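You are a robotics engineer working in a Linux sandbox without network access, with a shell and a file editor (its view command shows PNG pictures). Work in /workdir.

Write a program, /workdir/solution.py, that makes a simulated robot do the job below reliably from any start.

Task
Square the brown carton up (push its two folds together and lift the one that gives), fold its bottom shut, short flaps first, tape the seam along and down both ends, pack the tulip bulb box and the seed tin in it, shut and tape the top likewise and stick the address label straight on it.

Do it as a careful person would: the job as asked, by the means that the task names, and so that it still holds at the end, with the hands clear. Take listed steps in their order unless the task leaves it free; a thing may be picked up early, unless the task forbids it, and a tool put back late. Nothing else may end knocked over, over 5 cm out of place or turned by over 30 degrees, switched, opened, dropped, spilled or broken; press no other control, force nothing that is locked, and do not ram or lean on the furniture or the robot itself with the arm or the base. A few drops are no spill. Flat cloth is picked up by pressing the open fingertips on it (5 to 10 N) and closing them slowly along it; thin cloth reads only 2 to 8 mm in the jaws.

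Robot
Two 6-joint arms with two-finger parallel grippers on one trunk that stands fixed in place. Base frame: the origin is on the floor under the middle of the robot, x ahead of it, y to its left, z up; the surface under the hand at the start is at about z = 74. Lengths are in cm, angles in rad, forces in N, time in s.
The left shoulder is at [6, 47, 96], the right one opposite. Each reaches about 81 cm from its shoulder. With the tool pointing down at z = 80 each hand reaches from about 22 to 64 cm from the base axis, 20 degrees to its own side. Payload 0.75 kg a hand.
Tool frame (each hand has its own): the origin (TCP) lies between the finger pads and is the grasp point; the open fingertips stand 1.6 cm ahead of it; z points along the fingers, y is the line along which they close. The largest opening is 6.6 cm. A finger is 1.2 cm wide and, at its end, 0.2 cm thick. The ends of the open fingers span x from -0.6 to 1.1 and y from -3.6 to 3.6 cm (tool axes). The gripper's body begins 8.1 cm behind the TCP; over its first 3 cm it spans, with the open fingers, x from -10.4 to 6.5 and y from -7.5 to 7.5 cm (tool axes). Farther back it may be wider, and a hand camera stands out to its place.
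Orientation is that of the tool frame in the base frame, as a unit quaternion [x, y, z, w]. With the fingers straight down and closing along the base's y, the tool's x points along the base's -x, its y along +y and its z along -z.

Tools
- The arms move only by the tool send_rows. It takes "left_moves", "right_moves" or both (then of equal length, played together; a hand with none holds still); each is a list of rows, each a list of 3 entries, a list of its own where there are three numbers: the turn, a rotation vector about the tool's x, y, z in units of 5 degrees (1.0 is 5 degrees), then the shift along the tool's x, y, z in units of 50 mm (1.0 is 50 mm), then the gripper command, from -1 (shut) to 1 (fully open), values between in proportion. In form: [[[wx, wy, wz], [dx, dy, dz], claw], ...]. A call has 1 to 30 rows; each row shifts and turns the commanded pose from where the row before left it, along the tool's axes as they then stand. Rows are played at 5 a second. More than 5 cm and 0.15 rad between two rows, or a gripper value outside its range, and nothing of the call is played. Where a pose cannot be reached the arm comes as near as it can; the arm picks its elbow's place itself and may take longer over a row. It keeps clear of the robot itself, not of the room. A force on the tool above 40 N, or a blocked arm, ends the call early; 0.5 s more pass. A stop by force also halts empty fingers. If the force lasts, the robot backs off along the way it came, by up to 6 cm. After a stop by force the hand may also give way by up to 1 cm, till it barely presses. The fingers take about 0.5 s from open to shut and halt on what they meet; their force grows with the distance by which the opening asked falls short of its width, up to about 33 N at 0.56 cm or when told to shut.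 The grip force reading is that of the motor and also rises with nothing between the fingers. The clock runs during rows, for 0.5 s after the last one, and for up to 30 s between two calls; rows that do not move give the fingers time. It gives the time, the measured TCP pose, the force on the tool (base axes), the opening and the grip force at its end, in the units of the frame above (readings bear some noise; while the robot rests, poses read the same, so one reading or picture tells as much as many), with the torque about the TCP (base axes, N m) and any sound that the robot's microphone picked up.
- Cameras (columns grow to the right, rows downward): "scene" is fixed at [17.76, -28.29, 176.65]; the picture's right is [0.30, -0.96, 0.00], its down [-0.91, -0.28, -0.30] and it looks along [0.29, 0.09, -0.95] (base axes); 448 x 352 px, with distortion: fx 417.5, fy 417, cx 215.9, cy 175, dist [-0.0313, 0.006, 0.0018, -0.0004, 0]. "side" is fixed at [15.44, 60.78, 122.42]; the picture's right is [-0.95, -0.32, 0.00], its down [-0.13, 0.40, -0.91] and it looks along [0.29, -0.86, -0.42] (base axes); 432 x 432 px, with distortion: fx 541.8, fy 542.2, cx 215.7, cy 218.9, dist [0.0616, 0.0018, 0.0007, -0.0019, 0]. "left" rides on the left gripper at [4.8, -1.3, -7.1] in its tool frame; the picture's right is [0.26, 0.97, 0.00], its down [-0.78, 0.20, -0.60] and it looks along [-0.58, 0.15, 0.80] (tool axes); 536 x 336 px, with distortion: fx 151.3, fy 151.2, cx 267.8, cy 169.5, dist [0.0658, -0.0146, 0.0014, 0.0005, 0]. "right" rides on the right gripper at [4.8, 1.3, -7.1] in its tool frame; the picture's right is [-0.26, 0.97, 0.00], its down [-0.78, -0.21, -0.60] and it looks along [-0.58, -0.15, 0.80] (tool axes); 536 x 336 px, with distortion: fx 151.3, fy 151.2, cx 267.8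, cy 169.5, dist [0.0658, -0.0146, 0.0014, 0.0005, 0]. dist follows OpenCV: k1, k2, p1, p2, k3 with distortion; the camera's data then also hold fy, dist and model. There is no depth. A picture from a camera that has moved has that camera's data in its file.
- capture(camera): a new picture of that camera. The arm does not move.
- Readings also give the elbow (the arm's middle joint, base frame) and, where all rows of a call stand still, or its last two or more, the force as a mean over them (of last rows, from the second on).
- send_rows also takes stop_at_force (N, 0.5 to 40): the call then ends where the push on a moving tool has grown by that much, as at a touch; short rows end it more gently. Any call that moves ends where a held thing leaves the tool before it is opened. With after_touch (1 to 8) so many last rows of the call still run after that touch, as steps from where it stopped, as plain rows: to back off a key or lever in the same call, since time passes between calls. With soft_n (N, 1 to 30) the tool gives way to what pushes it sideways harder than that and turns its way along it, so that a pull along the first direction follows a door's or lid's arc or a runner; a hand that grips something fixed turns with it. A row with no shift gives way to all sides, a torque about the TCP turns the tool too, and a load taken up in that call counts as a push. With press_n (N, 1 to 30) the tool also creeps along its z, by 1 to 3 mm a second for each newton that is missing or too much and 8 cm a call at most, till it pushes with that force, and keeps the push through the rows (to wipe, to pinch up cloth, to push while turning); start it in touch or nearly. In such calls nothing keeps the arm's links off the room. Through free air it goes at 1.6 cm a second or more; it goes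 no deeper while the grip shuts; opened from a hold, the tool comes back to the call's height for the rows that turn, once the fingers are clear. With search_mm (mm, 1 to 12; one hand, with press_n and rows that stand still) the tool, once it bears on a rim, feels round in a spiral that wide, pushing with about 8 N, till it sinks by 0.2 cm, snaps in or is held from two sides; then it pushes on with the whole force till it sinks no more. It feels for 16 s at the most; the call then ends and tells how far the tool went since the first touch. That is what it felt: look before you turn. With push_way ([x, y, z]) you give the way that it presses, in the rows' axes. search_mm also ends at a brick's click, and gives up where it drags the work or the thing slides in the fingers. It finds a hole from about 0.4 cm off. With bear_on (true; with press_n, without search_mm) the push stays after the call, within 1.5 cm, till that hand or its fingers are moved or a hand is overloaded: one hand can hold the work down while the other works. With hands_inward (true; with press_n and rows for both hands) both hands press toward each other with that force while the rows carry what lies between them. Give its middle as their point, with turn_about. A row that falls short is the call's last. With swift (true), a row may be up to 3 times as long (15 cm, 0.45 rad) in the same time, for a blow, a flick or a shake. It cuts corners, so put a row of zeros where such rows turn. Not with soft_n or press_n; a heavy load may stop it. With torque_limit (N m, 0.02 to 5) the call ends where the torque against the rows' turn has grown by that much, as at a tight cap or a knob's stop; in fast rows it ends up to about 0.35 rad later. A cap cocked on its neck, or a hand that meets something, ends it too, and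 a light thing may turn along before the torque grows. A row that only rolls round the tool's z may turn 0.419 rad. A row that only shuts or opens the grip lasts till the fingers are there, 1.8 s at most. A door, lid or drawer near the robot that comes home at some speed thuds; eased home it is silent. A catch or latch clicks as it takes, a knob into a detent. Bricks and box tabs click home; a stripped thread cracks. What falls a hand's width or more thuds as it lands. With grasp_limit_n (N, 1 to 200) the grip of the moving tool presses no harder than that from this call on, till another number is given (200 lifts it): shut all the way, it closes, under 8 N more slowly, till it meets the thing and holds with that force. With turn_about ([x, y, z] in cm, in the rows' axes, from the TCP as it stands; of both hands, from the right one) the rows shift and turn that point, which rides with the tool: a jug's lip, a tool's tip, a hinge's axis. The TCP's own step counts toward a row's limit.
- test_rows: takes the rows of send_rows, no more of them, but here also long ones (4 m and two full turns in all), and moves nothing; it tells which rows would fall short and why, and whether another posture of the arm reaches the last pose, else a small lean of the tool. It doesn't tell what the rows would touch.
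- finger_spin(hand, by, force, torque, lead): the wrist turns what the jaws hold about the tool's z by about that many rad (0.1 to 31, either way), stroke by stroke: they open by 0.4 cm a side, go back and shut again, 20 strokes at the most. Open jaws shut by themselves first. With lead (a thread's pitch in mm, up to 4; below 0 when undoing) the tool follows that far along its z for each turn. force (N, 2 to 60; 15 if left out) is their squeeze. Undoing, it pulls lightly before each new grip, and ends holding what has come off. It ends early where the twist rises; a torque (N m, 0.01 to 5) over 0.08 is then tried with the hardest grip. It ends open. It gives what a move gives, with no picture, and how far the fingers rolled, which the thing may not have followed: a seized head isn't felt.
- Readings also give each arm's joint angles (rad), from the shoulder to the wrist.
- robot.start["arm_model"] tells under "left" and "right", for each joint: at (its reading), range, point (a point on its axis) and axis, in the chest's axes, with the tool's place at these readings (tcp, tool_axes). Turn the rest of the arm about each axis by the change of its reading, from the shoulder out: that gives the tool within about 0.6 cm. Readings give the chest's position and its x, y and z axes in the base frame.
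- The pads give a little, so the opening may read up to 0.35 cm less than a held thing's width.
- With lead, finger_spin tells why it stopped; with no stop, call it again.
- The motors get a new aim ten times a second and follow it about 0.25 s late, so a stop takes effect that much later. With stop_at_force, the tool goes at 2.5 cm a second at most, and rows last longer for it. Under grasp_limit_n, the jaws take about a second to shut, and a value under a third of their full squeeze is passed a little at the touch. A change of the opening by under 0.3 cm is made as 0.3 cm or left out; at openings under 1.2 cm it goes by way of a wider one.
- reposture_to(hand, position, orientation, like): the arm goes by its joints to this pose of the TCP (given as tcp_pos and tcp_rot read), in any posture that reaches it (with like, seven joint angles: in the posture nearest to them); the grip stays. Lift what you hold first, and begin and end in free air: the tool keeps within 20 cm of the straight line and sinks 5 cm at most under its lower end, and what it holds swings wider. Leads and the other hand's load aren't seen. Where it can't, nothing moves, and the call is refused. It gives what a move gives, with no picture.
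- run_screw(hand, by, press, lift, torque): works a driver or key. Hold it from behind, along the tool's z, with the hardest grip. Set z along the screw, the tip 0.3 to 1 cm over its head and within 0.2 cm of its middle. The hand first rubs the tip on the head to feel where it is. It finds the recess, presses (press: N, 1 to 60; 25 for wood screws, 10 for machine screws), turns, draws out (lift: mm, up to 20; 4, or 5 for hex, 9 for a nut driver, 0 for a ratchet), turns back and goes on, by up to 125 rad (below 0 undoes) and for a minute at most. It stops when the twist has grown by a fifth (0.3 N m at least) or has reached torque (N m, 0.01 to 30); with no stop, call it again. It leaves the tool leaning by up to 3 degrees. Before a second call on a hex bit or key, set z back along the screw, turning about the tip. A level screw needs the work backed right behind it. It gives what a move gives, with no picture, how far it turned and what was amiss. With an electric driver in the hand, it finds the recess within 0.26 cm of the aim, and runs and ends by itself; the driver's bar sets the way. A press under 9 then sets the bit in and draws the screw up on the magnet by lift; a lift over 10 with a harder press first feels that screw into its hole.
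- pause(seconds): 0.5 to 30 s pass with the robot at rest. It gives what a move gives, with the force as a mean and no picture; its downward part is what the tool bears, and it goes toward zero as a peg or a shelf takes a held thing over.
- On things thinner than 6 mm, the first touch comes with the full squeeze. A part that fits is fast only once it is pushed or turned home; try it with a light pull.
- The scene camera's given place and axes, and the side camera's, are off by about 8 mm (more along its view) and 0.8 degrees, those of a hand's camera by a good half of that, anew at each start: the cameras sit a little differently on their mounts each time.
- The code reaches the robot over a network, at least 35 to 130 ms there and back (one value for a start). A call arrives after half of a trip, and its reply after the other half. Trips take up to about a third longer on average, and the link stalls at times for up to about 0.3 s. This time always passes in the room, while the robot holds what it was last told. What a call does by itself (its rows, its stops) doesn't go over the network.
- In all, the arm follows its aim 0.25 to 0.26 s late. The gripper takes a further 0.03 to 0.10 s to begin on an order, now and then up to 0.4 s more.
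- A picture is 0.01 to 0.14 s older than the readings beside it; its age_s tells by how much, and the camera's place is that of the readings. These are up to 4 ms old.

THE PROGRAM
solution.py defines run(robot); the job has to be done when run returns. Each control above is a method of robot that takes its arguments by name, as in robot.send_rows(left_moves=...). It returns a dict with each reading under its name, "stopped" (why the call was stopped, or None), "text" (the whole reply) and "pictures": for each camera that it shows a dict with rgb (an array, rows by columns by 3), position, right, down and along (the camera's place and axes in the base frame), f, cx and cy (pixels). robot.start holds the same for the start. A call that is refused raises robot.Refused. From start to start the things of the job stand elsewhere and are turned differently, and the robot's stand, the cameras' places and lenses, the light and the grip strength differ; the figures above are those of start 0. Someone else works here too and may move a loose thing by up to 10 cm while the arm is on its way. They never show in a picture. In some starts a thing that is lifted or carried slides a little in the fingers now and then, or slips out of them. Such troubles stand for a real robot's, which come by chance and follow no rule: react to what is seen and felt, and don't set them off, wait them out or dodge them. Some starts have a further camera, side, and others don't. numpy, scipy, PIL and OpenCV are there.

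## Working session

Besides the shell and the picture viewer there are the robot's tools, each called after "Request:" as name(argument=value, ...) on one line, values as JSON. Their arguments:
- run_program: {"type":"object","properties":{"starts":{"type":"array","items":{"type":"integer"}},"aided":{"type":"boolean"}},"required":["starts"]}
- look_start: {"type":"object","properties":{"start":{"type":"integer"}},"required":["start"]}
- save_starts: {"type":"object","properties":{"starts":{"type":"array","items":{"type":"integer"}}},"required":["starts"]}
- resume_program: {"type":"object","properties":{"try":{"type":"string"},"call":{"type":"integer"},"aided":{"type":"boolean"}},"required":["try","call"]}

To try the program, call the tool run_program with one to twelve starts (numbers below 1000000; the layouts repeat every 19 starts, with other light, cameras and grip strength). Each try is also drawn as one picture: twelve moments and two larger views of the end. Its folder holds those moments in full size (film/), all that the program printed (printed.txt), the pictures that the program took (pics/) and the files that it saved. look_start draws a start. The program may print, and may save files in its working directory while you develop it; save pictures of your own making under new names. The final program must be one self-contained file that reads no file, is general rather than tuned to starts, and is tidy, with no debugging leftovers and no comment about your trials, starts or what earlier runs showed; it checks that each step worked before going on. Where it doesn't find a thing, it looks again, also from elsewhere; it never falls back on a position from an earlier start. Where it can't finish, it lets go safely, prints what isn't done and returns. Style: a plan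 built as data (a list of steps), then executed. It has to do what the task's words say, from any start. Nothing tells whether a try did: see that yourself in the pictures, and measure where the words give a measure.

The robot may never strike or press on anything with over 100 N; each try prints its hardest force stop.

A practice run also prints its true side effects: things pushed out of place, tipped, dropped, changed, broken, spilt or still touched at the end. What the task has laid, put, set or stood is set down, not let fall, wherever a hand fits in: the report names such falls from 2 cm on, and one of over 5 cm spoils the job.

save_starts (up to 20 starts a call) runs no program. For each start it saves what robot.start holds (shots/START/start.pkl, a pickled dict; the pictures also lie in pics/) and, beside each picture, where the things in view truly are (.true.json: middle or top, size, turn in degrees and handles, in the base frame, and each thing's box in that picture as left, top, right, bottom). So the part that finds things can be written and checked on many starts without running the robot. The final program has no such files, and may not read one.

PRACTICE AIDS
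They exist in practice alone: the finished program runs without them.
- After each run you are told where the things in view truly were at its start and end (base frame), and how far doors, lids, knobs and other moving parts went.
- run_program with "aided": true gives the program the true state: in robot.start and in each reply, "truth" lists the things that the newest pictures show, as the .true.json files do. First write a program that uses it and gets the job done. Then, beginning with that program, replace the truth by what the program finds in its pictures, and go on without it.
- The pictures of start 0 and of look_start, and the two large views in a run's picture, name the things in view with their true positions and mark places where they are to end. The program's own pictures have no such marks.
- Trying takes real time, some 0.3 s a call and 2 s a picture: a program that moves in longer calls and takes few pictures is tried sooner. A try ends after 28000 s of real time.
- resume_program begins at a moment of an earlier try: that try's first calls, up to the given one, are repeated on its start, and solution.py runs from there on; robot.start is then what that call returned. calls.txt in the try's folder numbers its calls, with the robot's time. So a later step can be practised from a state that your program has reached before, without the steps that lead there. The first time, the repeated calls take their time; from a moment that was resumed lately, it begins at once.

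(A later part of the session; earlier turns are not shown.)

```bash
cd /workdir && cat src/85_steps.py
```

```text
# ---------------------------------------------------------------- the steps and their checks

def calibrate(job):
    job.rig.park()
    views = job.eyes.survey("left") + job.eyes.survey("right")
    expect(len(views) > 5, "the hand cameras did not make out the table")
    misfit = job.eyes.calibrate(views)
    job.trace("misfit", misfit)
    for hand in HANDS:
        expect(sum(view[0] == hand and m < 60 for view, m in zip(views, misfit)) > 3, f"the {hand} views disagree")


def take_stock(job):
    job.find_label()
    job.find_table()
    job.find_gun()
    job.find_lying_carton()
    for item in (TULIPS, TIN):
        job.find_item(item)
    job.places = {"gun": job.gun, "flat": lying_place(job),
                  "bottom": standing_place(job, ON_FLAPS, standing_needs(ON_FLAPS), 67.5, 12),
                  "packing": standing_place(job, ON_BOTTOM, standing_needs(ON_BOTTOM)[:1], 59, 24),
                  "top": standing_place(job, ON_BOTTOM, standing_needs(ON_BOTTOM), 66.5, 12)}
    job.trace("places")


def clear_way(job, item):
    room = working_room(job)
    if item_strain(job, item, job.find_item(item), room) > 0.1:
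        move_item(job, item, waiting_place(job, item, room))
        expect(item_strain(job, item, job.find_item(item), room) < 1, f"the {item.name} is still in the way")


def place_carton(job):
    def off():
        return max(norm(job.flat.at(s) - goal.at(s)) for s in (0, FLAT))

    def good():
        return off() < 1.5 or off() < 4 and lying_strain(job, job.flat) < lying_strain(job, goal) + 1 + 2 * job.attempt

    goal = job.places["flat"]
    job.find_lying_carton()
    if not good():
        slide_carton(job, goal)
        job.find_lying_carton()
        expect(good(), "the flat carton did not come along")


def open_carton(job):
    job.find_lying_carton()
    if job.angle < 12:
        place_carton(job)
        crack_carton(job, 24 + 3 * min(job.attempt, 3), (0.32, 0.38, 0.26, 0.45)[job.attempt % 4])
        job.find_lying_carton()
    expect(job.angle >= 12, "the fold did not give")


def square_carton(job):
    job.find_lying_carton()
    overbend_carton(job, best_shift(job, job.flat, lying_needs()[-1], pinch_needs(85))[1])
    job.find_lying_carton()
    expect(84 - 4 * job.attempt < job.angle < 105, "the carton is not square")


def raise_carton(job):
    if not job.box or job.seek_box(job.eyes.look(), job.box, OPEN)[-1] < 0.6:
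        job.find_lying_carton()
        stand_carton(job, job.places["bottom"], *pinch_ways(job)[job.attempt])
    job.find_box(job.box, OPEN)


def bring_carton(job, stage, within=2):
    """Shift the carton till it stands at its place for a stage, or nearly."""
    goal = job.places[stage]
    for attempt in range(5):
        job.find_box(job.box, job.flaps)
        (along, aside, _), turned = job.box.local(goal.p), abs(goal.yaw - job.box.yaw)
        if max(np.hypot(along, aside), turned / 3) < within + max(attempt - 2, 0):
            return
        expect(attempt < 4, "the carton did not come along")
        cramped = job.clearance(hand_points(squeezing((job.box, 0, 2))["left"]), job.box) < -0.3
        upright = job.flaps not in (AJAR, SHUT)  # the near flap
        if upright and (stage == "bottom" or cramped):
            tow_carton(job, goal)
        elif upright and max(abs(along), turned / 3) < min(abs(aside), 3):
            tow_carton(job, job.box.moved(t=aside))
        else:
            shift_carton(job, goal)


def fold_short_flaps(job, stage):
    job.flaps = OPEN
    bring_carton(job, stage, 3)
    yaw = job.box.yaw
    crease_short_flaps(job)
    job.rig.park()
    job.find_box(job.box, CREASED)
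    expect(abs(job.box.yaw - yaw) < 20, "the carton gave way")


def fold_first_long_flap(job, stage):
    bring_carton(job, stage, 3.5)
    if job.flaps == AJAR:
        catch_far_flap(job)
    else:
        pin_short_flaps(job)
        job.trace("box")
        fold_far_flap(job)
    job.trace("box")


def fold_second_long_flap(job):
    holding, job.holding, job.flaps = job.holding, None, AJAR
    if not holding:
        job.rig.park("right")
        box, _, match = job.seek_box(job.eyes.look(), job.box, HALF_SHUT)
        job.trace("az", job.box.local(box.p), box.yaw - job.box.yaw, match)
        job.box = box if match > 0.6 else job.box
    if holding != across_seam:
        fold_near_flap(job, 0 if holding else 6)
        job.trace("box")
        hand_over_flaps(job)
        job.rig.park("right")
    job.find_box(job.box, SHUT, lookouts=())
    job.holding = across_seam


def fetch_gun(job):
    job.find_box(job.box, SHUT, lookouts=())
    job.find_gun()
    free_gun(job)
    take_gun(job)


def tape_seam(job):
    rig, strip = job.rig, Strip(job)
    strip.start()
    strip.run_along()
    strip.finish()
    rig.move(left=[shifted(rig.left.target, by) for by in (3 * Z, job.box.way(-10, 8, 14))], push={"left": 0 * Z})
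    job.holding = None
    rig.park("left")


def put_gun_back(job):
    if not job.held:
        job.find_box(job.box, SHUT)
        job.find_gun()
        free_gun(job)
    if not job.held and not job.gun_at_home:
        job.rig.left.grip = 1
        job.rig.fly(left=shifted(across_seam(job.box), 3 * Z))
        take_gun(job)
        job.rig.park("left")
    if job.held:
        return_gun(job)
        job.find_gun()
    expect(job.gun_at_home, "the tape gun is out of place")
    job.find_box(job.box, SHUT)


def turn_carton(job):
    if job.flaps == SHUT:
        bring_carton(job, "bottom", 3.5 if job.attempt == 0 else 1)
        turn_over(job)
    job.find_box(job.box, OPEN)


def pack_item(job, item):
    def contents():
        return job.cover("card", job.box.moved(z=-3), LONG - 0.5, WIDE - 0.5)[1]

    def inside():
        job.find_box(job.box, OPEN)
        return (contents() > job.filled + item.length * item.width / 2.2
                or box_block(job.box).distance(job.find_item(item).p, level=True) < 0)

    if not inside():
        room = job.box.world(sheet(both_ways(LONG), both_ways(WIDE), -5))
        if item_strain(job, item, job.items[item], room) > 3:
            move_item(job, item, waiting_place(job, item, room))
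            job.find_item(item)
        pack(job, item)
        expect(inside(), f"the {item.name} is not in the carton")
    job.filled = contents()


def clear_feeder(job):
    job.find_label()
    job.places["labelling"] = labelling_place(job)
    job.trace("az", job.box.local(job.places["labelling"].p), job.places["labelling"].yaw - job.box.yaw)
    bring_carton(job, "labelling", 1.8)


def fetch_label(job):
    job.find_label()
    grips = label_grips(job)
    grip = min(grips, key=lambda grip: label_strain(job, job.box, *grip))
    job.trace("az", grip[:2], label_strain(job, job.box, *grip), grip[3], job.rig.left.posture(to_label(job.label, *grip[:2]) + to_carton(job.box, grip[0]))[0])
    take_label(job, *grip[:2])
    ahead = Place(tip_of(job.rig.left.pose), job.box.yaw).moved(4, 0, -2)
    expect(job.cover("metal", ahead, 3, 4)[0] > 8, "the label is not in the fingers")


def label_carton(job):
    stick_label(job)
    job.find_box(job.box, SHUT)
    label, _ = job.find("label", lambda picture: locate([picture], label_shape, job.box.moved(t=LABEL_SIDE)), 0.5)
    expect(abs(label.yaw - job.box.yaw) < 10, "the label is not straight")


# back: how many steps to repeat before a new try; vital: whether the later steps depend on this one
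Step = namedtuple("Step", "what action details tries back vital", defaults=((), 1, 0, True))

PLAN = [
    Step("calibrate the arms", calibrate, tries=2),
    Step("find the things", take_stock, tries=2),
    Step("stand the tulip bulb box out of the way", clear_way, (TULIPS,), 4),
    Step("stand the seed tin out of the way", clear_way, (TIN,), 4),
    Step("slide the flat carton to where there is room", place_carton, tries=7),
    Step("push the folds together and lift one", open_carton, tries=12),
    Step("square the carton up", square_carton, tries=4),
    Step("stand the carton bottom up", raise_carton, tries=3),
    Step("fold the bottom's short flaps", fold_short_flaps, ("bottom",), 4),
    Step("fold the bottom's far long flap", fold_first_long_flap, ("bottom",), 4),
    Step("fold the bottom's near long flap", fold_second_long_flap, tries=3, back=1),
    Step("take the tape gun", fetch_gun, tries=8),
    Step("tape the bottom", tape_seam, tries=4, back=2),
    Step("put the tape gun back", put_gun_back, tries=8),
    Step("turn the carton over", turn_carton, tries=3),
    Step("pack the tulip bulb box", pack_item, (TULIPS,), 5),
    Step("pack the seed tin", pack_item, (TIN,), 5),
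    Step("slide the carton to where both arms reach it", bring_carton, ("top",), 2),
    Step("fold the top's short flaps", fold_short_flaps, ("top",), 3),
    Step("fold the top's far long flap", fold_first_long_flap, ("top",), 4),
    Step("fold the top's near long flap", fold_second_long_flap, tries=3, back=1),
    Step("take the tape gun again", fetch_gun, tries=8),
    Step("tape the top", tape_seam, tries=4, back=2),
    Step("put the tape gun back again", put_gun_back, tries=4, vital=False),
    Step("make room at the label feeder", clear_feeder, tries=2),
    Step("peel the label off the feeder", fetch_label, tries=3),
    Step("stick the label on", label_carton),
]


def back_off(rig, arm):
    """Take the load off the fingers, whether they squeeze or spread, and draw them back."""
    if arm.grip < grip_for(arm.width - 0.15):
        rig.jaws(**{arm.hand: 1})
    elif grip_for(arm.width) < arm.grip < 1:
        rig.jaws(**{arm.hand: grip_for(arm.width / 2)})
    back = shifted(arm.target, 2 * Z - 5 * arm.target.R[:, 2])
    if not arm.parked and arm.leeway(arm.goal, [arm.target, back]) > 0:
        rig.move(**{arm.hand: back}, step=1.5)


def let_go(job, hands):
    """Stop pushing, lay the gun down and take the hands clear; tell whether that worked."""
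    rig = job.rig
    for _ in range(3):
        try:
            if job.held and 1.5 < rig.right.width < 4.5:
                return_gun(job)
            job.held = None
            rig.right.bear()
            rig.play({hand: [rig.arms[hand].q] * 3 for hand in hands}, push=dict.fromkeys(hands, 0 * Z))
            for hand in hands:
                back_off(rig, rig.arms[hand])
            rig.park(*hands)
            return True
        except (Trouble, rig.robot.Refused) as trouble:
            print(f"Trouble with letting go: {trouble}")
    return False


def carry_out(job, plan, done=0):
    """Work through the plan; give the steps that are not done."""
    failures, skipped = [0] * len(plan), []
    while done < len(plan):
        step, job.attempt = plan[done], failures[done]
        job.trace("step", done)
        try:
            step.action(job, *step.details)
            done += 1
        except (Trouble, ValueError, job.rig.robot.Refused) as trouble:
            print(f"Trouble with '{step.what}': {trouble}")
            failures[done] += 1
            spent = failures[done] == step.tries
            if not let_go(job, HANDS[bool(job.holding):]) or spent and step.vital:
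                let_go(job, HANDS)
                break
            skipped += [step] * spent
            done += 1 if spent else -step.back
    return skipped + plan[done:]


def run(robot):
    undone = carry_out(Job(robot), PLAN)
    if undone:
        print("Not done:", "; ".join(step.what for step in undone))
    else:
        print("The carton is packed, taped and labelled.")
```

```bash
cd /workdir && cat src/55_square.py && cat e4.py e5.py
```

```text
# ---------------------------------------------------------------- squaring the carton and standing it up
# The lying carton's frame has its origin on the table at the left fold, and s toward the right fold.

def on_flat(flat, z):
    return flat.tool(FLAT / 2, 0, z, 180, 90, 90)


def at_left_fold(flat, s, z, pitch=55):
    return flat.tool(s, 0, z, 0, pitch, -90)


def at_right_fold(flat, s, z):
    return flat.tool(FLAT + s + 0.1, 0, z, 180, 74, 90)


def behind_left_fold(flat, s, z=0, angle=0):
    """The open left hand as a stop: on the table while the wall is a wedge, flatter once the wall is steep."""
    steep = np.interp(angle, (55, 85), (0, 1))
    return flat.tool(s, 0, z + 0.6 + 1.1 * steep, 0, 38 - 7 * steep)


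def span_at(angle):
    """The right jaws open along with the fold, or it wedges between the fingertips."""
    return np.interp(angle, (55, 100, 125), (4.9, 6.2, 6.6))


def astride_fold(flat, angle, sink=0.6):
    """The open right hand, with one finger on the top wall and the other outside the raised right fold."""
    depth = np.interp(angle, (40, 65), (2.2, 1.5))
    pitch = deg(np.arccos(depth / span_at(angle)))
    back = span_at(angle) / 2 * sin(pitch) + depth / np.tan(rad(max(angle, pitch)))
    s, z = 2 * (LONG + WIDE * cos(angle)) + 0.15, CARD + 2 * WIDE * sin(angle)
    return flat.tool(s - back, 0, z - sink - depth / 2, 180, pitch, 90)


def slide_carton(job, goal):
    """Press on the flat carton and take it along, circling a little where it has to turn much."""
    rig, start = job.rig, job.flat
    ends = [place.moved(FLAT / 2) for place in (start, goal)]
    laps = int(max(0, abs(wrap(goal.yaw - start.yaw)) / 2 - norm(ends[1].p - ends[0].p)) / 7 + 0.8)
    path = []
    for share in np.linspace(0, 1, 8 * laps + 2):
        middle, round_about = ends[0].toward(ends[1], share), 1.2 * (heading(360 * laps * share) - X)
        twist = 0.6 * wrap(middle.yaw - start.yaw)  # the fingertips slip round by some of their turn
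        path.append(on_flat(Place(middle.p + round_about, middle.yaw + twist).moved(-FLAT / 2), 0.7))
    rig.right.grip = 1
    rig.fly(right=[on_flat(start, 12), *path])
    rig.move(right=on_flat(start, 2.5))
    rig.settle("right")
    rig.move(right=path[0], step=0.6)
    rig.press(right=np.clip(rig.right.force[2] - 26, -9, 0) * Z)
    rig.move(right=path, step=0.7, swing=0.04, hold=2)
    for _ in range(2):
        lag = (path[-1].p - rig.right.pose.p) * (1, 1, 0)
        rig.move(right=shifted(rig.right.target, lag), step=0.7, hold=1)
    rig.move(right=path[-1])
    rig.press(right=0 * Z)
    rig.move(right=shifted(path[-1], 11 * Z))
    rig.park()
    job.flat = goal


def crack_carton(job, force, height):
    """Push the two folds together, the right fingertip at the height of its crease, and lift that fold as it gives."""
    rig, flat = job.rig, job.flat

    def rising(angle, off=0):
        return flat.tool(2 * (LONG + WIDE * cos(angle)) + 0.2 + off, 0, 2 * WIDE * sin(angle) - 0.6,
                         180, np.interp(angle, (15, 50), (74, 87)), 90)

    def squeeze(push):
        push = norm(rig.right.capped(flat.way(-push)))
        return {"left": rig.left.capped(flat.way(0.8 * push, 0, -5 - 0.22 * push)), "right": flat.way(-push)}

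    def span():
        return norm(tip_of(rig.right.pose) - tip_of(rig.left.pose))

    def rise(angles, push):
        rig.move(left=[at_left_fold(flat, -0.3, left_z, np.interp(a, (15, 35), (55, 58))) for a in angles],
                 right=[rising(a) for a in angles], step=1, push=squeeze(push))
        job.trace("hands")

    job.angle = 22
    rig.left.grip = rig.right.grip = -1
    rig.fly(left=[at_left_fold(flat, *stage) for stage in ((-2, 10, 60), (-1, 0), (-1, 0, 58))],
            right=[at_right_fold(flat, 1, 12), at_right_fold(flat, 1, 0), rising(70)])
    rig.move(left=at_left_fold(flat, -1, 3), right=at_right_fold(flat, 1, 3))
    rig.settle(*HANDS)
    rig.move(left=at_left_fold(flat, -1, 1.2), right=at_right_fold(flat, 1, 1.2), step=0.4)
    rig.touch("left", at_left_fold(flat, -1, -1.5), 7)
    rig.press(left=-11 * Z)
    rig.touch("right", at_right_fold(flat, 1, -1.5), 7)
    (s, _, left_z), (_, _, right_z) = flat.local(tip_of(rig.left.target)), flat.local(tip_of(rig.right.pose))
    flat = flat.moved(s + 0.3)
    rig.move(right=at_right_fold(flat, -0.3, right_z + height), step=0.3)
    rig.press(rows=4, **squeeze(16))
    job.trace("hands")
    opened = span() - 0.9
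    rig.move(right=at_right_fold(flat, -0.6, 2.1), step=0.4)
    back = [at_right_fold(flat, -0.6, 3), at_right_fold(flat, 2, 3)]
    if span() > opened:  # else a fingertip has slid off its fold
        rig.press(rows=4, **squeeze(force))
        rig.stay("right", rows=2)
        rise(range(15, 36, 5), 12)
        back = [rising(20), rising(8), rising(8, 3)]
        if span() < opened:
            rise(range(40, 71, 5), 6)
            back = [rising(55), rising(40), rising(35, 3)]
    rig.move(right=[*back, shifted(back[-1], 8 * Z)], step=1.5, push={"right": 0 * Z})
    rig.press(left=0 * Z)
    rig.move(left=[at_left_fold(flat, -1.8, 1, 58), at_left_fold(flat, -2.5, 10, 60)], step=1.5)
    rig.park()


def backing_place(job):
    """Where, and facing which way, the left hand backs the left fold: with its wrist bent and its body clear of things."""
    flat, outward = job.flat, azimuth(job.flat.p - SHOULDER["left"])

    def dislike(place):
        body = hand_points([behind_left_fold(place, s, 0, angle) for s, angle in product((-2, -0.5), (0, 100))])
        return (shortfall(2 * (job.clearance(body) - 1.4 - job.attempt), abs(place.yaw - outward) - 8)
                + norm(place.p - flat.p) / 3 + abs(place.yaw - flat.yaw) / 16)

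    return min((flat.moved(-3.3 * sin(max(slew - 8, 0)), t, yaw=slew)
                for t, slew in product((0, -1.5), range(-8, 17, 2))), key=dislike)


def overbend_carton(job, shift):
    """Raise the walls, take the carton right by shift, and lean it well past square, so that it springs back to square."""
    rig, flat, first = job.rig, job.flat, min(job.angle, 95)
    along, moved = flat.way(1), flat.moved(shift)
    near = shifted(astride_fold(flat, first, 0), 2.2 * along)
    backing = backing_place(job)

    def stop(*stage, by=0):
        return shifted(behind_left_fold(backing, *stage), by * along)

    rig.left.grip, rig.right.grip = 1, grip_for(span_at(first))
    rig.fly(left=[stop(-3, 7, 90), stop(-2, 0, first), stop(0, 0, 100, by=shift)],
            right=[shifted(near, 8 * Z), near, astride_fold(flat, 100), astride_fold(moved, 135)])
    rig.move(left=stop(-1.8, 1.5, first), right=shifted(near, 1.5 * Z))
    rig.move(left=stop(-0.9, 1, first), right=near, step=0.5)
    rig.settle(*HANDS, within=0.2)
    if first < 55:
        rig.touch("left", stop(-0.9, -0.8, first), 7)
    low = np.clip(rig.left.target.p[2] - stop(0, 0, first).p[2], -0.4, 0.5)
    rig.move(left=stop(-0.6, low, first), right=astride_fold(flat, first + 1, 0), step=0.5,
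             push={"left": -6 * (first < 55) * Z})
    job.trace("tube")
    for last, push, down in ((55, 4, 6), (100, 3, 0)):
        angles = np.arange(last, first, -5)[::-1]
        if len(angles):
            rig.move(left=[stop(-0.4 - 0.005 * a, low * (a < 85), a) for a in angles],
                     right=[astride_fold(flat, a) for a in angles], step=1, grip={"right": grip_for(span_at(last))},
                     push={"left": 0.6 * push * along - down * Z, "right": -push * along})
            first = last
            job.trace("tube")
    if shift:
        rig.move(left=stop(-0.9, 0.3, 100, by=shift), right=astride_fold(moved, 100), step=1, push={"left": 2.5 * along})
    rig.move(right=astride_fold(moved, 100, 1), hold=1, push={"right": -4 * along - 7 * Z})
    rig.move(left=[stop(s, z, 100, by=shift) for s, z in ((-5, 2.5), (-8, 10), (-12, 19))], step=2, push={"left": 0 * Z})
    rig.move(right=[astride_fold(moved, a, 0.7) for a in (105, 110, 115, 120, 125)], step=1, grip={"right": 1})
    rig.touch("right", astride_fold(moved, 136), 9)
    rig.stay("right", rows=12)
    job.trace("tube")
    rig.move(right=[astride_fold(moved, a, 0.5) for a in range(125, 99, -5)], step=1, push={"right": 0 * Z})
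    rig.move(right=shifted(rig.right.target, -8 * rig.right.target.R[:, 2]))
    rig.park()
    job.flat, job.angle = moved, 85


def pinch_offset(swivel):
    """How far from the crease the fingertips stay, so that the swivelled hand's body keeps off the flap's edge."""
    return np.interp(abs(swivel), (12, 30), (1.3, 3.7))


def to_near_flap(top, pitch, swivel):
    """The way of the right hand onto the near flap of the lying carton's top wall."""
    def hand(depth, extra):
        R = aim(top.yaw + 90, pitch + extra, -90) @ turn(Y, swivel)
        return tip(top.at(0, -HIGH - pinch_offset(swivel)) - depth * R[:, 2], R)

    clear = 10 - 1.15 * pinch_offset(swivel)
    return [shifted(hand(clear + 0.5, 10), 7 * Z), shifted(hand(clear, 5), -0.15 * clear * Z),
            shifted(hand(clear / 2, 2), -0.06 * clear * Z), hand(0, 0)]


def top_wall(flat, angle):
    return flat.moved(LONG + 2 * WIDE * cos(angle), 0, CARD / 2 + 2 * WIDE * sin(angle))


def standing_up(top, goal, pitch, swivel):
    """The way of the pinched flap from the lying carton to the one that stands on its top flaps."""
    def hand(place, z, pitch):
        return tip(place.at(z=z), aim(place.yaw + 90, pitch, -90) @ turn(Y, swivel))

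    start, end = top.moved(t=-HIGH - pinch_offset(swivel)), goal.moved(t=WIDE, z=pinch_offset(swivel))
    return [hand(start, 11, pitch), hand(start.toward(end, 0.4), 15, 42), hand(end.moved(t=-4), 12, 72),
            hand(end.moved(t=-2), 8, 84), hand(end, 3.5, 87), hand(end, -0.3, 87), hand(end, 8, 80)]


def stand_carton(job, goal, pitch, swivel):
    """Pinch a bottom flap, let the carton hang from it, and set it down on its top flaps."""
    rig, top = job.rig, top_wall(job.flat, job.angle)
    approach, way = to_near_flap(top, pitch, swivel), standing_up(top, goal, pitch, swivel)
    rig.right.grip = 1
    rig.fly(right=approach + way)
    rig.move(right=approach[1])
    rig.settle("right")
    rig.move(right=approach[2:], step=1.5)
    for limit in (15, 200):
        if rig.right.width > 0.8:
            rig.jaws(rows=6, limit=limit, right=-1)
    job.trace("hands")
    rig.move(right=way[:-2], push={"right": 0.9 * Z})
    rig.settle("right")
    job.box = goal
    rig.move(right=way[-2], step=0.7, hold=1, push={"right": 0 * Z})
    job.trace("hands")
    rig.jaws(right=0)
    rig.move(right=way[-1])
    rig.park()
TRACE={'box'}
def run(robot):
    G=globals(); af=astride_fold; cr=crease_short_flaps
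    x=round([t for t in robot.start['truth'] if t['name']=='tulip bulb box'][0]['centre'][0])
    lim={40:124,35:128}.get(x,140); log('lim',x,lim)
    def sq(job):
        G['astride_fold']=lambda f,a,*k:af(f,min(a,lim),*k)
        job.attempt=0
        try: square_carton(job)
        except Trouble as t:
            if 'not square' not in str(t): raise
        finally: G['astride_fold']=af
    PLAN[6]=PLAN[6]._replace(action=sq)
    def cr2(job): job.shear=max(job.shear,5); cr(job)
    G['crease_short_flaps']=cr2
    go(robot,0,11)
TRACE={'box'}
DRIFT=(0,32,64),(0.5,-0.7,0)
def run(robot):
    job=restore(robot); job.rig.moves+=5
    PLAN[8]=PLAN[8]._replace(tries=1)
    go(robot,8,9,job)
```

```bash
cd /workdir && cat src/45_job.py && sed -n 1,118p src/40_things.py
```

```text
# ---------------------------------------------------------------- finding the things

LOOKOUT = {"left": tip(vec(24, 14, 108), aim(-25, 78)), "right": tip(vec(26, -38, 108), aim(0, 78))}
ALL_ROUND = range(-180, 180, 10)
# Angles of an end's flaps (near, far, left and right), and by how much they vary.
OPEN, CREASED, STRAINED = (0, 0, 0, 0), (0, 0, 53, 53), (0, 12, 80, 80)
AJAR, HALF_SHUT, SHUT = (5, 50, 85, 85), (0, 90, 90, 90), (90, 90, 90, 90)
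FLAP_PLAY = {OPEN: (0.7, 1, 3, 3), CREASED: (0.7, 1, 3, 3), STRAINED: (0.7, 15, 3, 3),
             AJAR: (20, 60, 3, 3), HALF_SHUT: (6, 1, 3, 3), SHUT: (0.1, 0.1, 0.1, 0.1)}
GUN_RESTS = (0, 0), (175, 0), (90, -7), (-90, 48), (-90, 27), (-90, -20), (0, 20), (180, 20)  # its roll and dip
HELD = 34, 0, 0.2, 0.5, 0, 0  # how the gun mostly hangs in the pinch


def held_pose(angle, along, across, up, roll, yaw):
    """The gun in the tool's frame, swung by angle from the fingers' line."""
    R = turn(Y, angle - 90) @ rot(rad(vec(roll, 0, yaw)))
    return Pose(R @ vec(along, across, up), R)


class Job:
    """The robot and what is known of the things on its table."""

    def __init__(self, robot):
        self.rig = Rig(robot)
        self.eyes = Eyes(self.rig)
        self.attempt = 0  # of the step at hand
        self.table = self.leaflet = self.label = self.gun = None
        self.flat, self.angle = None, 0  # the lying carton's left fold, and how far it is raised
        self.box, self.flaps = None, OPEN  # the middle of the standing carton's upper creases, and the flaps there
        self.shear = 0  # how far it is out of square
        self.gun_tilt, self.gun_roll = None, 0  # the roll is 90 where the gun has fallen on edge, 180 on its other side
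        self.held, self.slant = None, 0  # the gun in the right hand, and its angle to the fingers
        self.holding = None  # how the left hand holds the flaps down
        self.items, self.filled = {}, 0  # where the items are, and how much of the carton's floor they cover
        self.places = {}  # where the carton is to be for each stage, and where the gun belongs
        self.label_skew = 0  # of the fingers that hold the label

    def look_out(self, hand):
        """A picture from a hand that is raised over the table."""
        self.rig.arms[hand].grip = 1
        self.rig.fly(**{hand: LOOKOUT[hand]})
        self.rig.stay(hand, rows=2)
        picture = self.eyes.look(hand)
        self.rig.park(hand)
        return picture

    def find(self, name, seek, needed, lookouts=HANDS):
        for hand in (None, *lookouts):
            picture = self.look_out(hand) if hand else self.eyes.look()
            place, extras, match = seek(picture)
            self.report(name, place, extras, match, picture)
            if match >= needed:
                return place, extras
        raise Trouble(f"the {name} is not to be seen")

    def fixtures(self, with_gun=True):
        return [STAND, MOUNT, *self.leaflet, *feeder_blocks(self.label), *(gun_blocks(self.gun) if with_gun else ())]

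    def clearance(self, points, aim_at=None):
        """The gap between points and all things but the one that is aimed at."""
        blocks = self.fixtures(aim_at is not self.gun)
        blocks += [item_block(item, place) for item, place in self.items.items() if item is not aim_at]
        above = 20 if self.holding else FLAP * (self.flaps != SHUT)
        blocks += [box_block(self.box, above)] if self.box not in (None, aim_at) else []
        return min(block.distance(points).min() for block in blocks)

    def find_table(self):
        """The table's outline, and the leaflet that leans at its back."""
        picture, grid = self.eyes.look(), floor_grid()
        wood = morph(morph(is_green(picture.sample(picture.log, grid)), cv2.MORPH_CLOSE, 3), cv2.MORPH_OPEN, 7)
        if wood.sum() * CELL**2 < 1500:
            raise Trouble("the table is not to be seen")
        self.table = ConvexHull(grid[wood, :2]).equations
        pale = (picture.sample(picture.shades["pale"], grid) > 0) & (self.inland(grid) > 0)
        for block in feeder_blocks(self.label):
            pale &= block.distance(grid, level=True) > 5
        sheet, self.leaflet = largest(morph(pale, cv2.MORPH_CLOSE, 3)), []
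        if sheet.sum() * CELL**2 > 130:
            middle, (s, t), yaw = cv2.minAreaRect(grid[sheet, :2].astype(np.float32))
            self.leaflet = [Block(Place(vec(*middle, TABLE) + 0.5 * z * X, yaw), both_ways(s / 2), both_ways(t / 2), (0, z + 4))
                            for z in (0, 4, 8, 12)]

    def inland(self, points):
        """How far within the table's outline points lie."""
        return -(points[..., :2] @ self.table[:, :2].T + self.table[:, 2]).max(-1)

    def at_box(self, points):
        return box_block(self.box).distance(points, level=True) < 2 if self.box else False

    def find_label(self):
        self.label, _ = self.find("label", lambda picture: locate(
            [picture], label_shape, search(picture, feeder_shape(), LABEL_LEVEL, ALL_ROUND, self.at_box)), 0.55)

    def find_gun(self):
        """One view is enough for a gun that lies where it belongs; it takes two to tell how a fallen one rests."""
        def shape(*rest):
            return gun_shape(gun_rest(*rest))

        def guesses(view, rest):
            first = search(view, shape(*rest)[:2], TABLE, ALL_ROUND, self.at_box)
            return first, search(view, shape(*rest)[:2], TABLE, ALL_ROUND, self.at_box, first.p)

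        def fitted(views, rests, give):
            return best_fit(locate(views, shape, guess, rest, (3, 3, 10, give, give))
                            for view, rest in product(views, rests) for guess in guesses(view, rest))

        def seek(picture):
            pictures.append(picture)
            place, rest, match = fitted([picture], GUN_RESTS[:1], 0.01)
            if not home or match > 0.55 and norm(place.p - home.p) < 4:
                return place, rest, match
            return fitted(pictures, GUN_RESTS, 4) if len(pictures) > 1 else (place, rest, 0)

        pictures, home = [], self.places and self.places["gun"].moved(z=TABLE - GUN_LEVEL)
        place, (roll, dip) = self.find("tape gun", seek, 0.34, ["right"])
        lift, self.gun_tilt = gun_rest(roll, dip)
        self.gun, self.gun_roll = place.moved(*lift), 90 * round(abs(roll) / 90)

    @property
    def gun_at_home(self):
        home = self.places["gun"]
        return self.gun_roll == 0 and norm(self.gun.at(9) - home.at(9)) < 4 and abs(wrap(self.gun.yaw - home.yaw)) < 20

    def seek_item(self, picture, item):
        near = [(block, 7) for block in self.leaflet] + [(block, 1) for block in feeder_blocks(self.label)]
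        near += [(item_block(TULIPS, self.items[TULIPS]), 1)] if item == TIN else []

        def barred(points):
            return np.any([self.inland(points) < -1, *[block.distance(points, level=True) < by for block, by in near]], 0)

        guesses = [search(picture, item_shape(item), TABLE, range(0, 180, 10) if item.oblong else [0], barred)]
        guesses += [self.items[item]] if item in self.items else []
        return best_fit(locate([picture], lambda: item_shape(item), guess) for guess in guesses)

    def find_item(self, item):
        self.items[item], _ = self.find(item.name, lambda picture: self.seek_item(picture, item), 0.6)
        return self.items[item]

    def confirm_item(self, item):
        """Make sure, from the left hand just over it, that an item is still where it was seen."""
        picture, place = self.eyes.look("left"), self.items[item]
        seen, _, match = locate([picture], lambda: item_shape(item), place)
        self.report(item.name, seen, (), match, picture)
        if match < 0.65 or norm(seen.p - place.p) > 0.9 or item.oblong and abs(seen.yaw - place.yaw) > 8:
            raise Trouble(f"the {item.name} has been moved")

    def cover(self, shade, place, *halves):
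        """How much of a level rectangle shows a shade, and how much does not."""
        picture, points = self.eyes.look(), place.world(cuboid(*[np.arange(-half, half, CELL) for half in halves], 0))
        shown = picture.sample(picture.shades[shade], points[None]) > 0.5
        self.trace("floor", shown.sum() * CELL**2, (~shown).sum() * CELL**2)
        return shown.sum() * CELL**2, (~shown).sum() * CELL**2

    def find_lying_carton(self):
        """From above, raised walls can look like a shifted carton; so they are also seen from the left."""
        angles, aside = ((2,), []) if self.angle < 8 else ((2, 15, 23, 33, 48, 68, 87, 105), [self.look_out("left")])

        def merit(found):
            place, (angle,), match = found
            return match - (min(0.03 * norm(place.p - self.flat.p) + 0.003 * abs(angle - self.angle), 0.15) if self.flat else 0)

        def seek(picture):
            return max((locate([picture, *aside], tube_shape, search(picture, tube_shape(angle), TABLE, range(-135, -39, 5)),
                               [angle], (3, 3, 10, min(angle / 2, 6))) for angle in angles), key=merit)

        self.flat, (self.angle,) = self.find("lying carton", seek, 0.6)

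    def seek_box(self, picture, near, flaps):
        """Fit the standing carton near a place; failing that, where the most card shows, turned ever further."""
        level, shut = near.p[2], flaps == SHUT
        loose = level == ON_FLAPS and not shut
        grid = floor_grid((TABLE + level + FLAP * (not shut)) / 2)
        card = (picture.sample(picture.shades["card"], grid) > 0) & (self.inland(grid) > -8)
        outline = largest(morph(ndimage.binary_fill_holes(card), cv2.MORPH_OPEN, 8))
        middle = (*grid[outline, :2].mean(0), level) if outline.any() else near.p

        def fitted(guess, shear=0):
            return locate([picture], lambda *x: box_shape(level, *x), guess,
                          (shear, *flaps, 0, 0), (2, 2, 8, 1 + 7 * loose, *FLAP_PLAY[flaps], 0.12, 0.12))

        fits = [fitted(near)] + [fitted(Place(middle, near.yaw + by)) for by in (0, -25, 25)]
        if best_fit(fits)[-1] < 0.7:
            fits += [fitted(Place(middle, near.yaw + by), 15 * loose) for by in range(-80, 81, 20)]
        return best_fit(fits)

    def find_box(self, near, flaps, lookouts=HANDS):
        self.box, (self.shear, *_) = self.find(
            "standing carton", lambda picture: self.seek_box(picture, near, flaps), 0.5 if flaps == SHUT else 0.6, lookouts)
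        self.flaps = flaps

    def find_gun_in_hand(self):
        """See how far the gun has swung in the pinch, from above and from between the left fingers."""
        tool, pictures = self.rig.right.pose, [self.eyes.look(), self.eyes.look("left")]
        shape = gun_shape() + [("card", cuboid((21, 24.3), (-2.2, -2), (-2.4, 2.4)))]

        def model(x):
            held = held_pose(*x)
            return [(shade, (corners @ held.R.T + held.p) @ tool.R.T + tool.p) for shade, corners in shape]

        x, match = best_fit(fit(pictures, model, vec(angle, *HELD[1:]), (8, 0.5, 0.2, 0.3, 1.5, 1.5))
                            for angle in range(20, 70, 8))
        self.report("held", None, x, match, pictures[0])
        if match < 0.08:
            raise Trouble("the tape gun is not to be seen in the hand")
        self.hold_gun(held_pose(*x))

    def hold_gun(self, held):
        self.held = held
        self.slant = deg(np.arctan2(held.R[0, 0], held.R[2, 0]))
        self.rig.right.bear(GUN_WEIGHT, *[held.p + held.R @ point for point in (GUN_CENTRE, ROLLER)])


# ---------------------------------------------------------------- the things' measures and shapes

CARD, FLAP = 0.35, 7.5
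LONG, WIDE, HIGH = 10.68, 7.68, 5.15  # from the carton's middle to its walls' and long flaps' creases
FLAT = 2 * (LONG + WIDE)  # from fold to fold of the flat carton
ON_FLAPS, ON_BOTTOM = TABLE + 2 * HIGH + FLAP - 0.05, TABLE + 2 * HIGH + 0.1  # heights of the upper creases
ROLLER, ROLLER_RADIUS = vec(23.45, -3.27, 0), 1.25  # in the gun's frame, from the handle's middle
NOSE, GUN_LEVEL = 24.0, TABLE + 2.9
GUN_WEIGHT, GUN_CENTRE = 4.0, vec(13, 1.2, 0)
ROLL, ROLL_RADIUS = vec(12.4, 2.5, 0), 5.5
GUN_BODY = np.vstack([drum(*ROLL[:2], (-2.9, 2.7), ROLL_RADIUS), cuboid((-6, 0, 6), (-1.2, 1.2), (-1.7, 1.7)),
                      cuboid((22, 24.7), (-4.5, -2), (-2.9, 0, 2.7))])
PAD_GRIP = 1.07  # torque (N cm) that the pads hold for each newton of squeeze
PINCH = 0.6  # how far ahead of the TCP a handle pivots
LABEL, LABEL_LEVEL = (11.4, 7.6), TABLE + 7.5

# An item's stowage: how far right of the carton's middle it goes, and the turn, tilt and lean of the hand there.
Item = namedtuple("Item", "name length width height oblong weight stowage")
TULIPS = Item("tulip bulb box", 13.0, 5.2, 7.0, True, 1.5, (-0.3, 90, 5, 0))
TIN = Item("seed tin", 5.5, 5.5, 7.5, False, 1.0, (-5.7, 141, 1, 16))


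def both_ways(half):
    return -half, half


def tube_shape(angle):
    """The lying carton, from its left fold, with its side walls raised by angle."""
    s, z = 2 * WIDE * cos(angle), 2 * WIDE * abs(sin(angle))
    ends, width = vec(0.22, 2 * LONG - 0.22), both_ways(HIGH + FLAP + 0.1)
    return [("card", np.vstack([cuboid(ends, width, (0, CARD)), cuboid(ends + s, width, z + 1.5 * CARD)]))]


def box_shape(level, shear=0, near=0, far=0, left=0, right=0, *sway):
    """The standing carton, from the middle of its upper creases, with its flaps bent in by these angles."""
    def walls(z):
        return cuboid(both_ways(LONG + CARD / 2), both_ways(WIDE + CARD / 2), z)

    def flap(out, half, reach, z, angle):
        crease = np.outer(both_ways(half), np.cross(Z, out)) + (reach + CARD / 2) * out + z * Z
        return np.vstack([crease, crease + FLAP * (cos(angle) * Z - sin(angle) * out)])

    parts = [walls((-2 * HIGH, 0))]
    if level == ON_FLAPS:
        parts.append(np.vstack([walls(-2 * HIGH), walls(TABLE - level) + (*sway, 0)]))
    if near < 80:
        parts += [flap(-Y, LONG - 0.2, WIDE, 0, near), flap(Y, LONG - 0.2, WIDE, 0, far)]
    if left < 30:
        parts += [flap(-X, WIDE - 0.3, LONG, -0.4, left), flap(X, WIDE - 0.3, LONG, -0.4, right)]
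    parts = [("card", part) for part in parts] + [("lit card", walls(CARD / 2))] * int(near >= 80)
    return [(shade, part + np.outer(part[:, 1] * sin(shear), X)) for shade, part in parts]


def item_shape(item):
    if item.oblong:
        return [("pale", cuboid(both_ways(item.length / 2), both_ways(item.width / 2), (0, item.height)))]
    return [("metal", drum(0, 0, item.height, item.width / 2))]


def label_shape():
    return [("paper", cuboid(both_ways(LABEL[0] / 2), both_ways(LABEL[1] / 2), 0))]


def feeder_shape():
    """The label, and the feeder's top on three sides of it."""
    rims = ((6.2, 8.5), (-6, 6)), ((-3, 8), (4.3, 6)), ((-3, 8), (-6, -4.3))
    return label_shape() + [("grey", cuboid(s, t, 0)) for s, t in rims]


def gun_rest(roll, dip):
    """How the gun rests over a point of the table, rolled about its handle and with its nose dipping."""
    R = turn(Y, dip) @ turn(X, roll)
    return Pose(-(GUN_BODY @ R.T)[:, 2].min() * Z, R)


def gun_shape(pose=Pose(0 * Z, np.eye(3))):
    """The gun's handle and roll, and what else shows from above: the hub, the side plate or, on edge, the tape."""
    plate = vec((5, -1.4, -2.8), (24.1, -3.9, -2.8), (24.2, -3, -2.8), (16, 4.3, -2.8), (5, 4.3, -2.8))
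    tape = np.vstack([cuboid(s, t, (-2.4, 2.4)) for s, t in ((14, -2), (24.3, -2.2), (24.5, -3.5))])
    side = round(pose.R[2, 2])
    parts = [("red", cuboid((-6, 5.5 + side / 2), (-1.2, 1.2), (-1.7, 1.7))),
             ("card", drum(*ROLL[:2], (-2.4, 2.4), ROLL_RADIUS)),
             {1: ("red", drum(*ROLL[:2], 2.5, 3.8)), 0: ("card", tape), -1: ("pale", plate)}[side]]
    return [(shade, corners @ pose.R.T + pose.p) for shade, corners in parts]


class Block:
    """A level box that stands for a thing in the way."""

    def __init__(self, place, s, t, z):
        low, high = vec(s, t, z).T
        self.place, self.half = place.moved(*(low + high) / 2), (high - low) / 2

    def distance(self, points, level=False):
        return (np.abs(self.place.local(points)) - self.half)[..., :2 if level else 3].max(-1)


def item_block(item, place):
    return Block(place, both_ways(item.length / 2), both_ways(item.width / 2), (0, item.height))


def box_block(box, flaps=0):
    return Block(box, both_ways(LONG + CARD / 2), both_ways(WIDE + CARD / 2), (TABLE - box.p[2], CARD + flaps))


def feeder_blocks(label):
    return [Block(label, (-3.3, 8.6), (-6.2, 6.2), (-9, 0)), Block(label, (-5.7, 0), (-3.8, 3.8), (-3, 0))]


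def gun_blocks(gun):
    return [Block(gun, s, t, (-4, 2.9)) for s, t in (((-6, 6), (-1.2, 1.2)), ((5, 18), (-3, 8)), ((18, 24.7), (-4.5, 3)))]


ORIGIN = Place((0, 0, 0), 0)
STAND = Block(ORIGIN, (-40, STAND_FRONT), (-90, 90), (0, STAND_TOP))
MOUNT = Block(Place(SHOULDER["right"], 0), (-12, 12), (-12, 12), (-22, 0))
```

```bash
cd /workdir && ls runs | tail -20; grep "^== " runs/*148*292*/log.txt | head -20; cat lg.sh; cat t92.py; python3 t92.py 147 148
```

```text
143_start303
144_start292
144_start302
144_start304
144_start305
144_start313
144_start317
145_start292
145_start304
145_start306
145_start313
146_start313
147_start313
148_start192
148_start292
148_start304
148_start306
148_start307
148_start317
mock
== 1 call 56 t 83
== 2 call 62 t 98
== 3 call 83 t 137
== 4 call 102 t 163
== 5 call 117 t 186
== 6 call 150 t 239
== 7 call 191 t 311
== 8 call 212 t 351
== 9 call 234 t 385
#!/bin/bash
# lg.sh RUNDIR first [last] : log of steps first..last
awk -v a="$2" -v b="${3:-99}" '/## [0-9]+ /{match($0,/## [0-9]+/); n=substr($0,RSTART+3,RLENGTH-3)+0} n>=a&&n<=b' runs/$1*/log.txt | sed 's/brown carton//; s/  */ /g; s/; the commanded pose.*//' | awk '$0!=p{print}{p=$0}' | cut -c1-${W:-190}
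import re,glob,sys,numpy as np
def steps(f):
    out={}; n=None
    for l in open(f):
        m=re.search(r'## (\d+) ',l)
        if m: n=int(m.group(1))
        out.setdefault(n,[]).append(l)
    return out
def c_of(l):
    m=re.search(r'c=\[([^\]]*)\] yaw=(-?\d+)',l)
    return (np.array(list(map(float,m.group(1).split()))),float(m.group(2))) if m else None
for f in sorted(sum([glob.glob(f'runs/{r}_start*/log.txt') for r in sys.argv[1:]],[])):
    S=steps(f)
    if 10 not in S or 6 not in S: continue
    s=f.split('/')[1].replace('_start',':')
    W=[re.search(r'leftW=(\d+)',l).group(1) for l in S[6] if 'leftW' in l and 'see' not in l]
    ang=[re.search(r'\) \[ ?([\d.]+)',l).group(1) for l in S[6] if 'see lying' in l]
    sh=[re.search(r'\) \[ *(-?[\d.]+)',l).group(1) for l in S[8] if 'see stand' in l]
    w8=[re.search(r'leftW=(\d+)',l).group(1) for l in S[8] if 'leftW' in l and 'see' not in l]
    s+=f' max{W[-1:]} ly{ang[-1]} sh{sh} W{w8}'
    for a in (9,19):
        if a in S:
            cs=[c for c in map(c_of,S[a]) if c]
            if len(cs)>1:
                d=cs[-1][0]-cs[0][0]; y=np.radians(cs[0][1]); s+=f' | ds{d[0]*np.cos(y)+d[1]*np.sin(y):.1f} dt{-d[0]*np.sin(y)+d[1]*np.cos(y):.1f} y{cs[-1][1]-cs[0][1]:.0f}'
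    print(s.replace("'",''))
148:192 max[] ly81.1 sh[10.1, 2.4] W[94, 93] | ds-0.1 dt-0.2 y2
148:304 max[] ly75.5 sh[15.8, 3.1] W[86, 87] | ds-0.0 dt-0.2 y1
148:306 max[] ly81.1 sh[8.5, 5.8] W[99, 94] | ds-0.0 dt-0.2 y1
148:307 max[] ly88.4 sh[1.5, -0.1] W[93, 92] | ds-0.1 dt-0.2 y2
148:317 max[] ly87.4 sh[1.7, -1.1] W[93, 92] | ds-0.0 dt-0.1 y1
```

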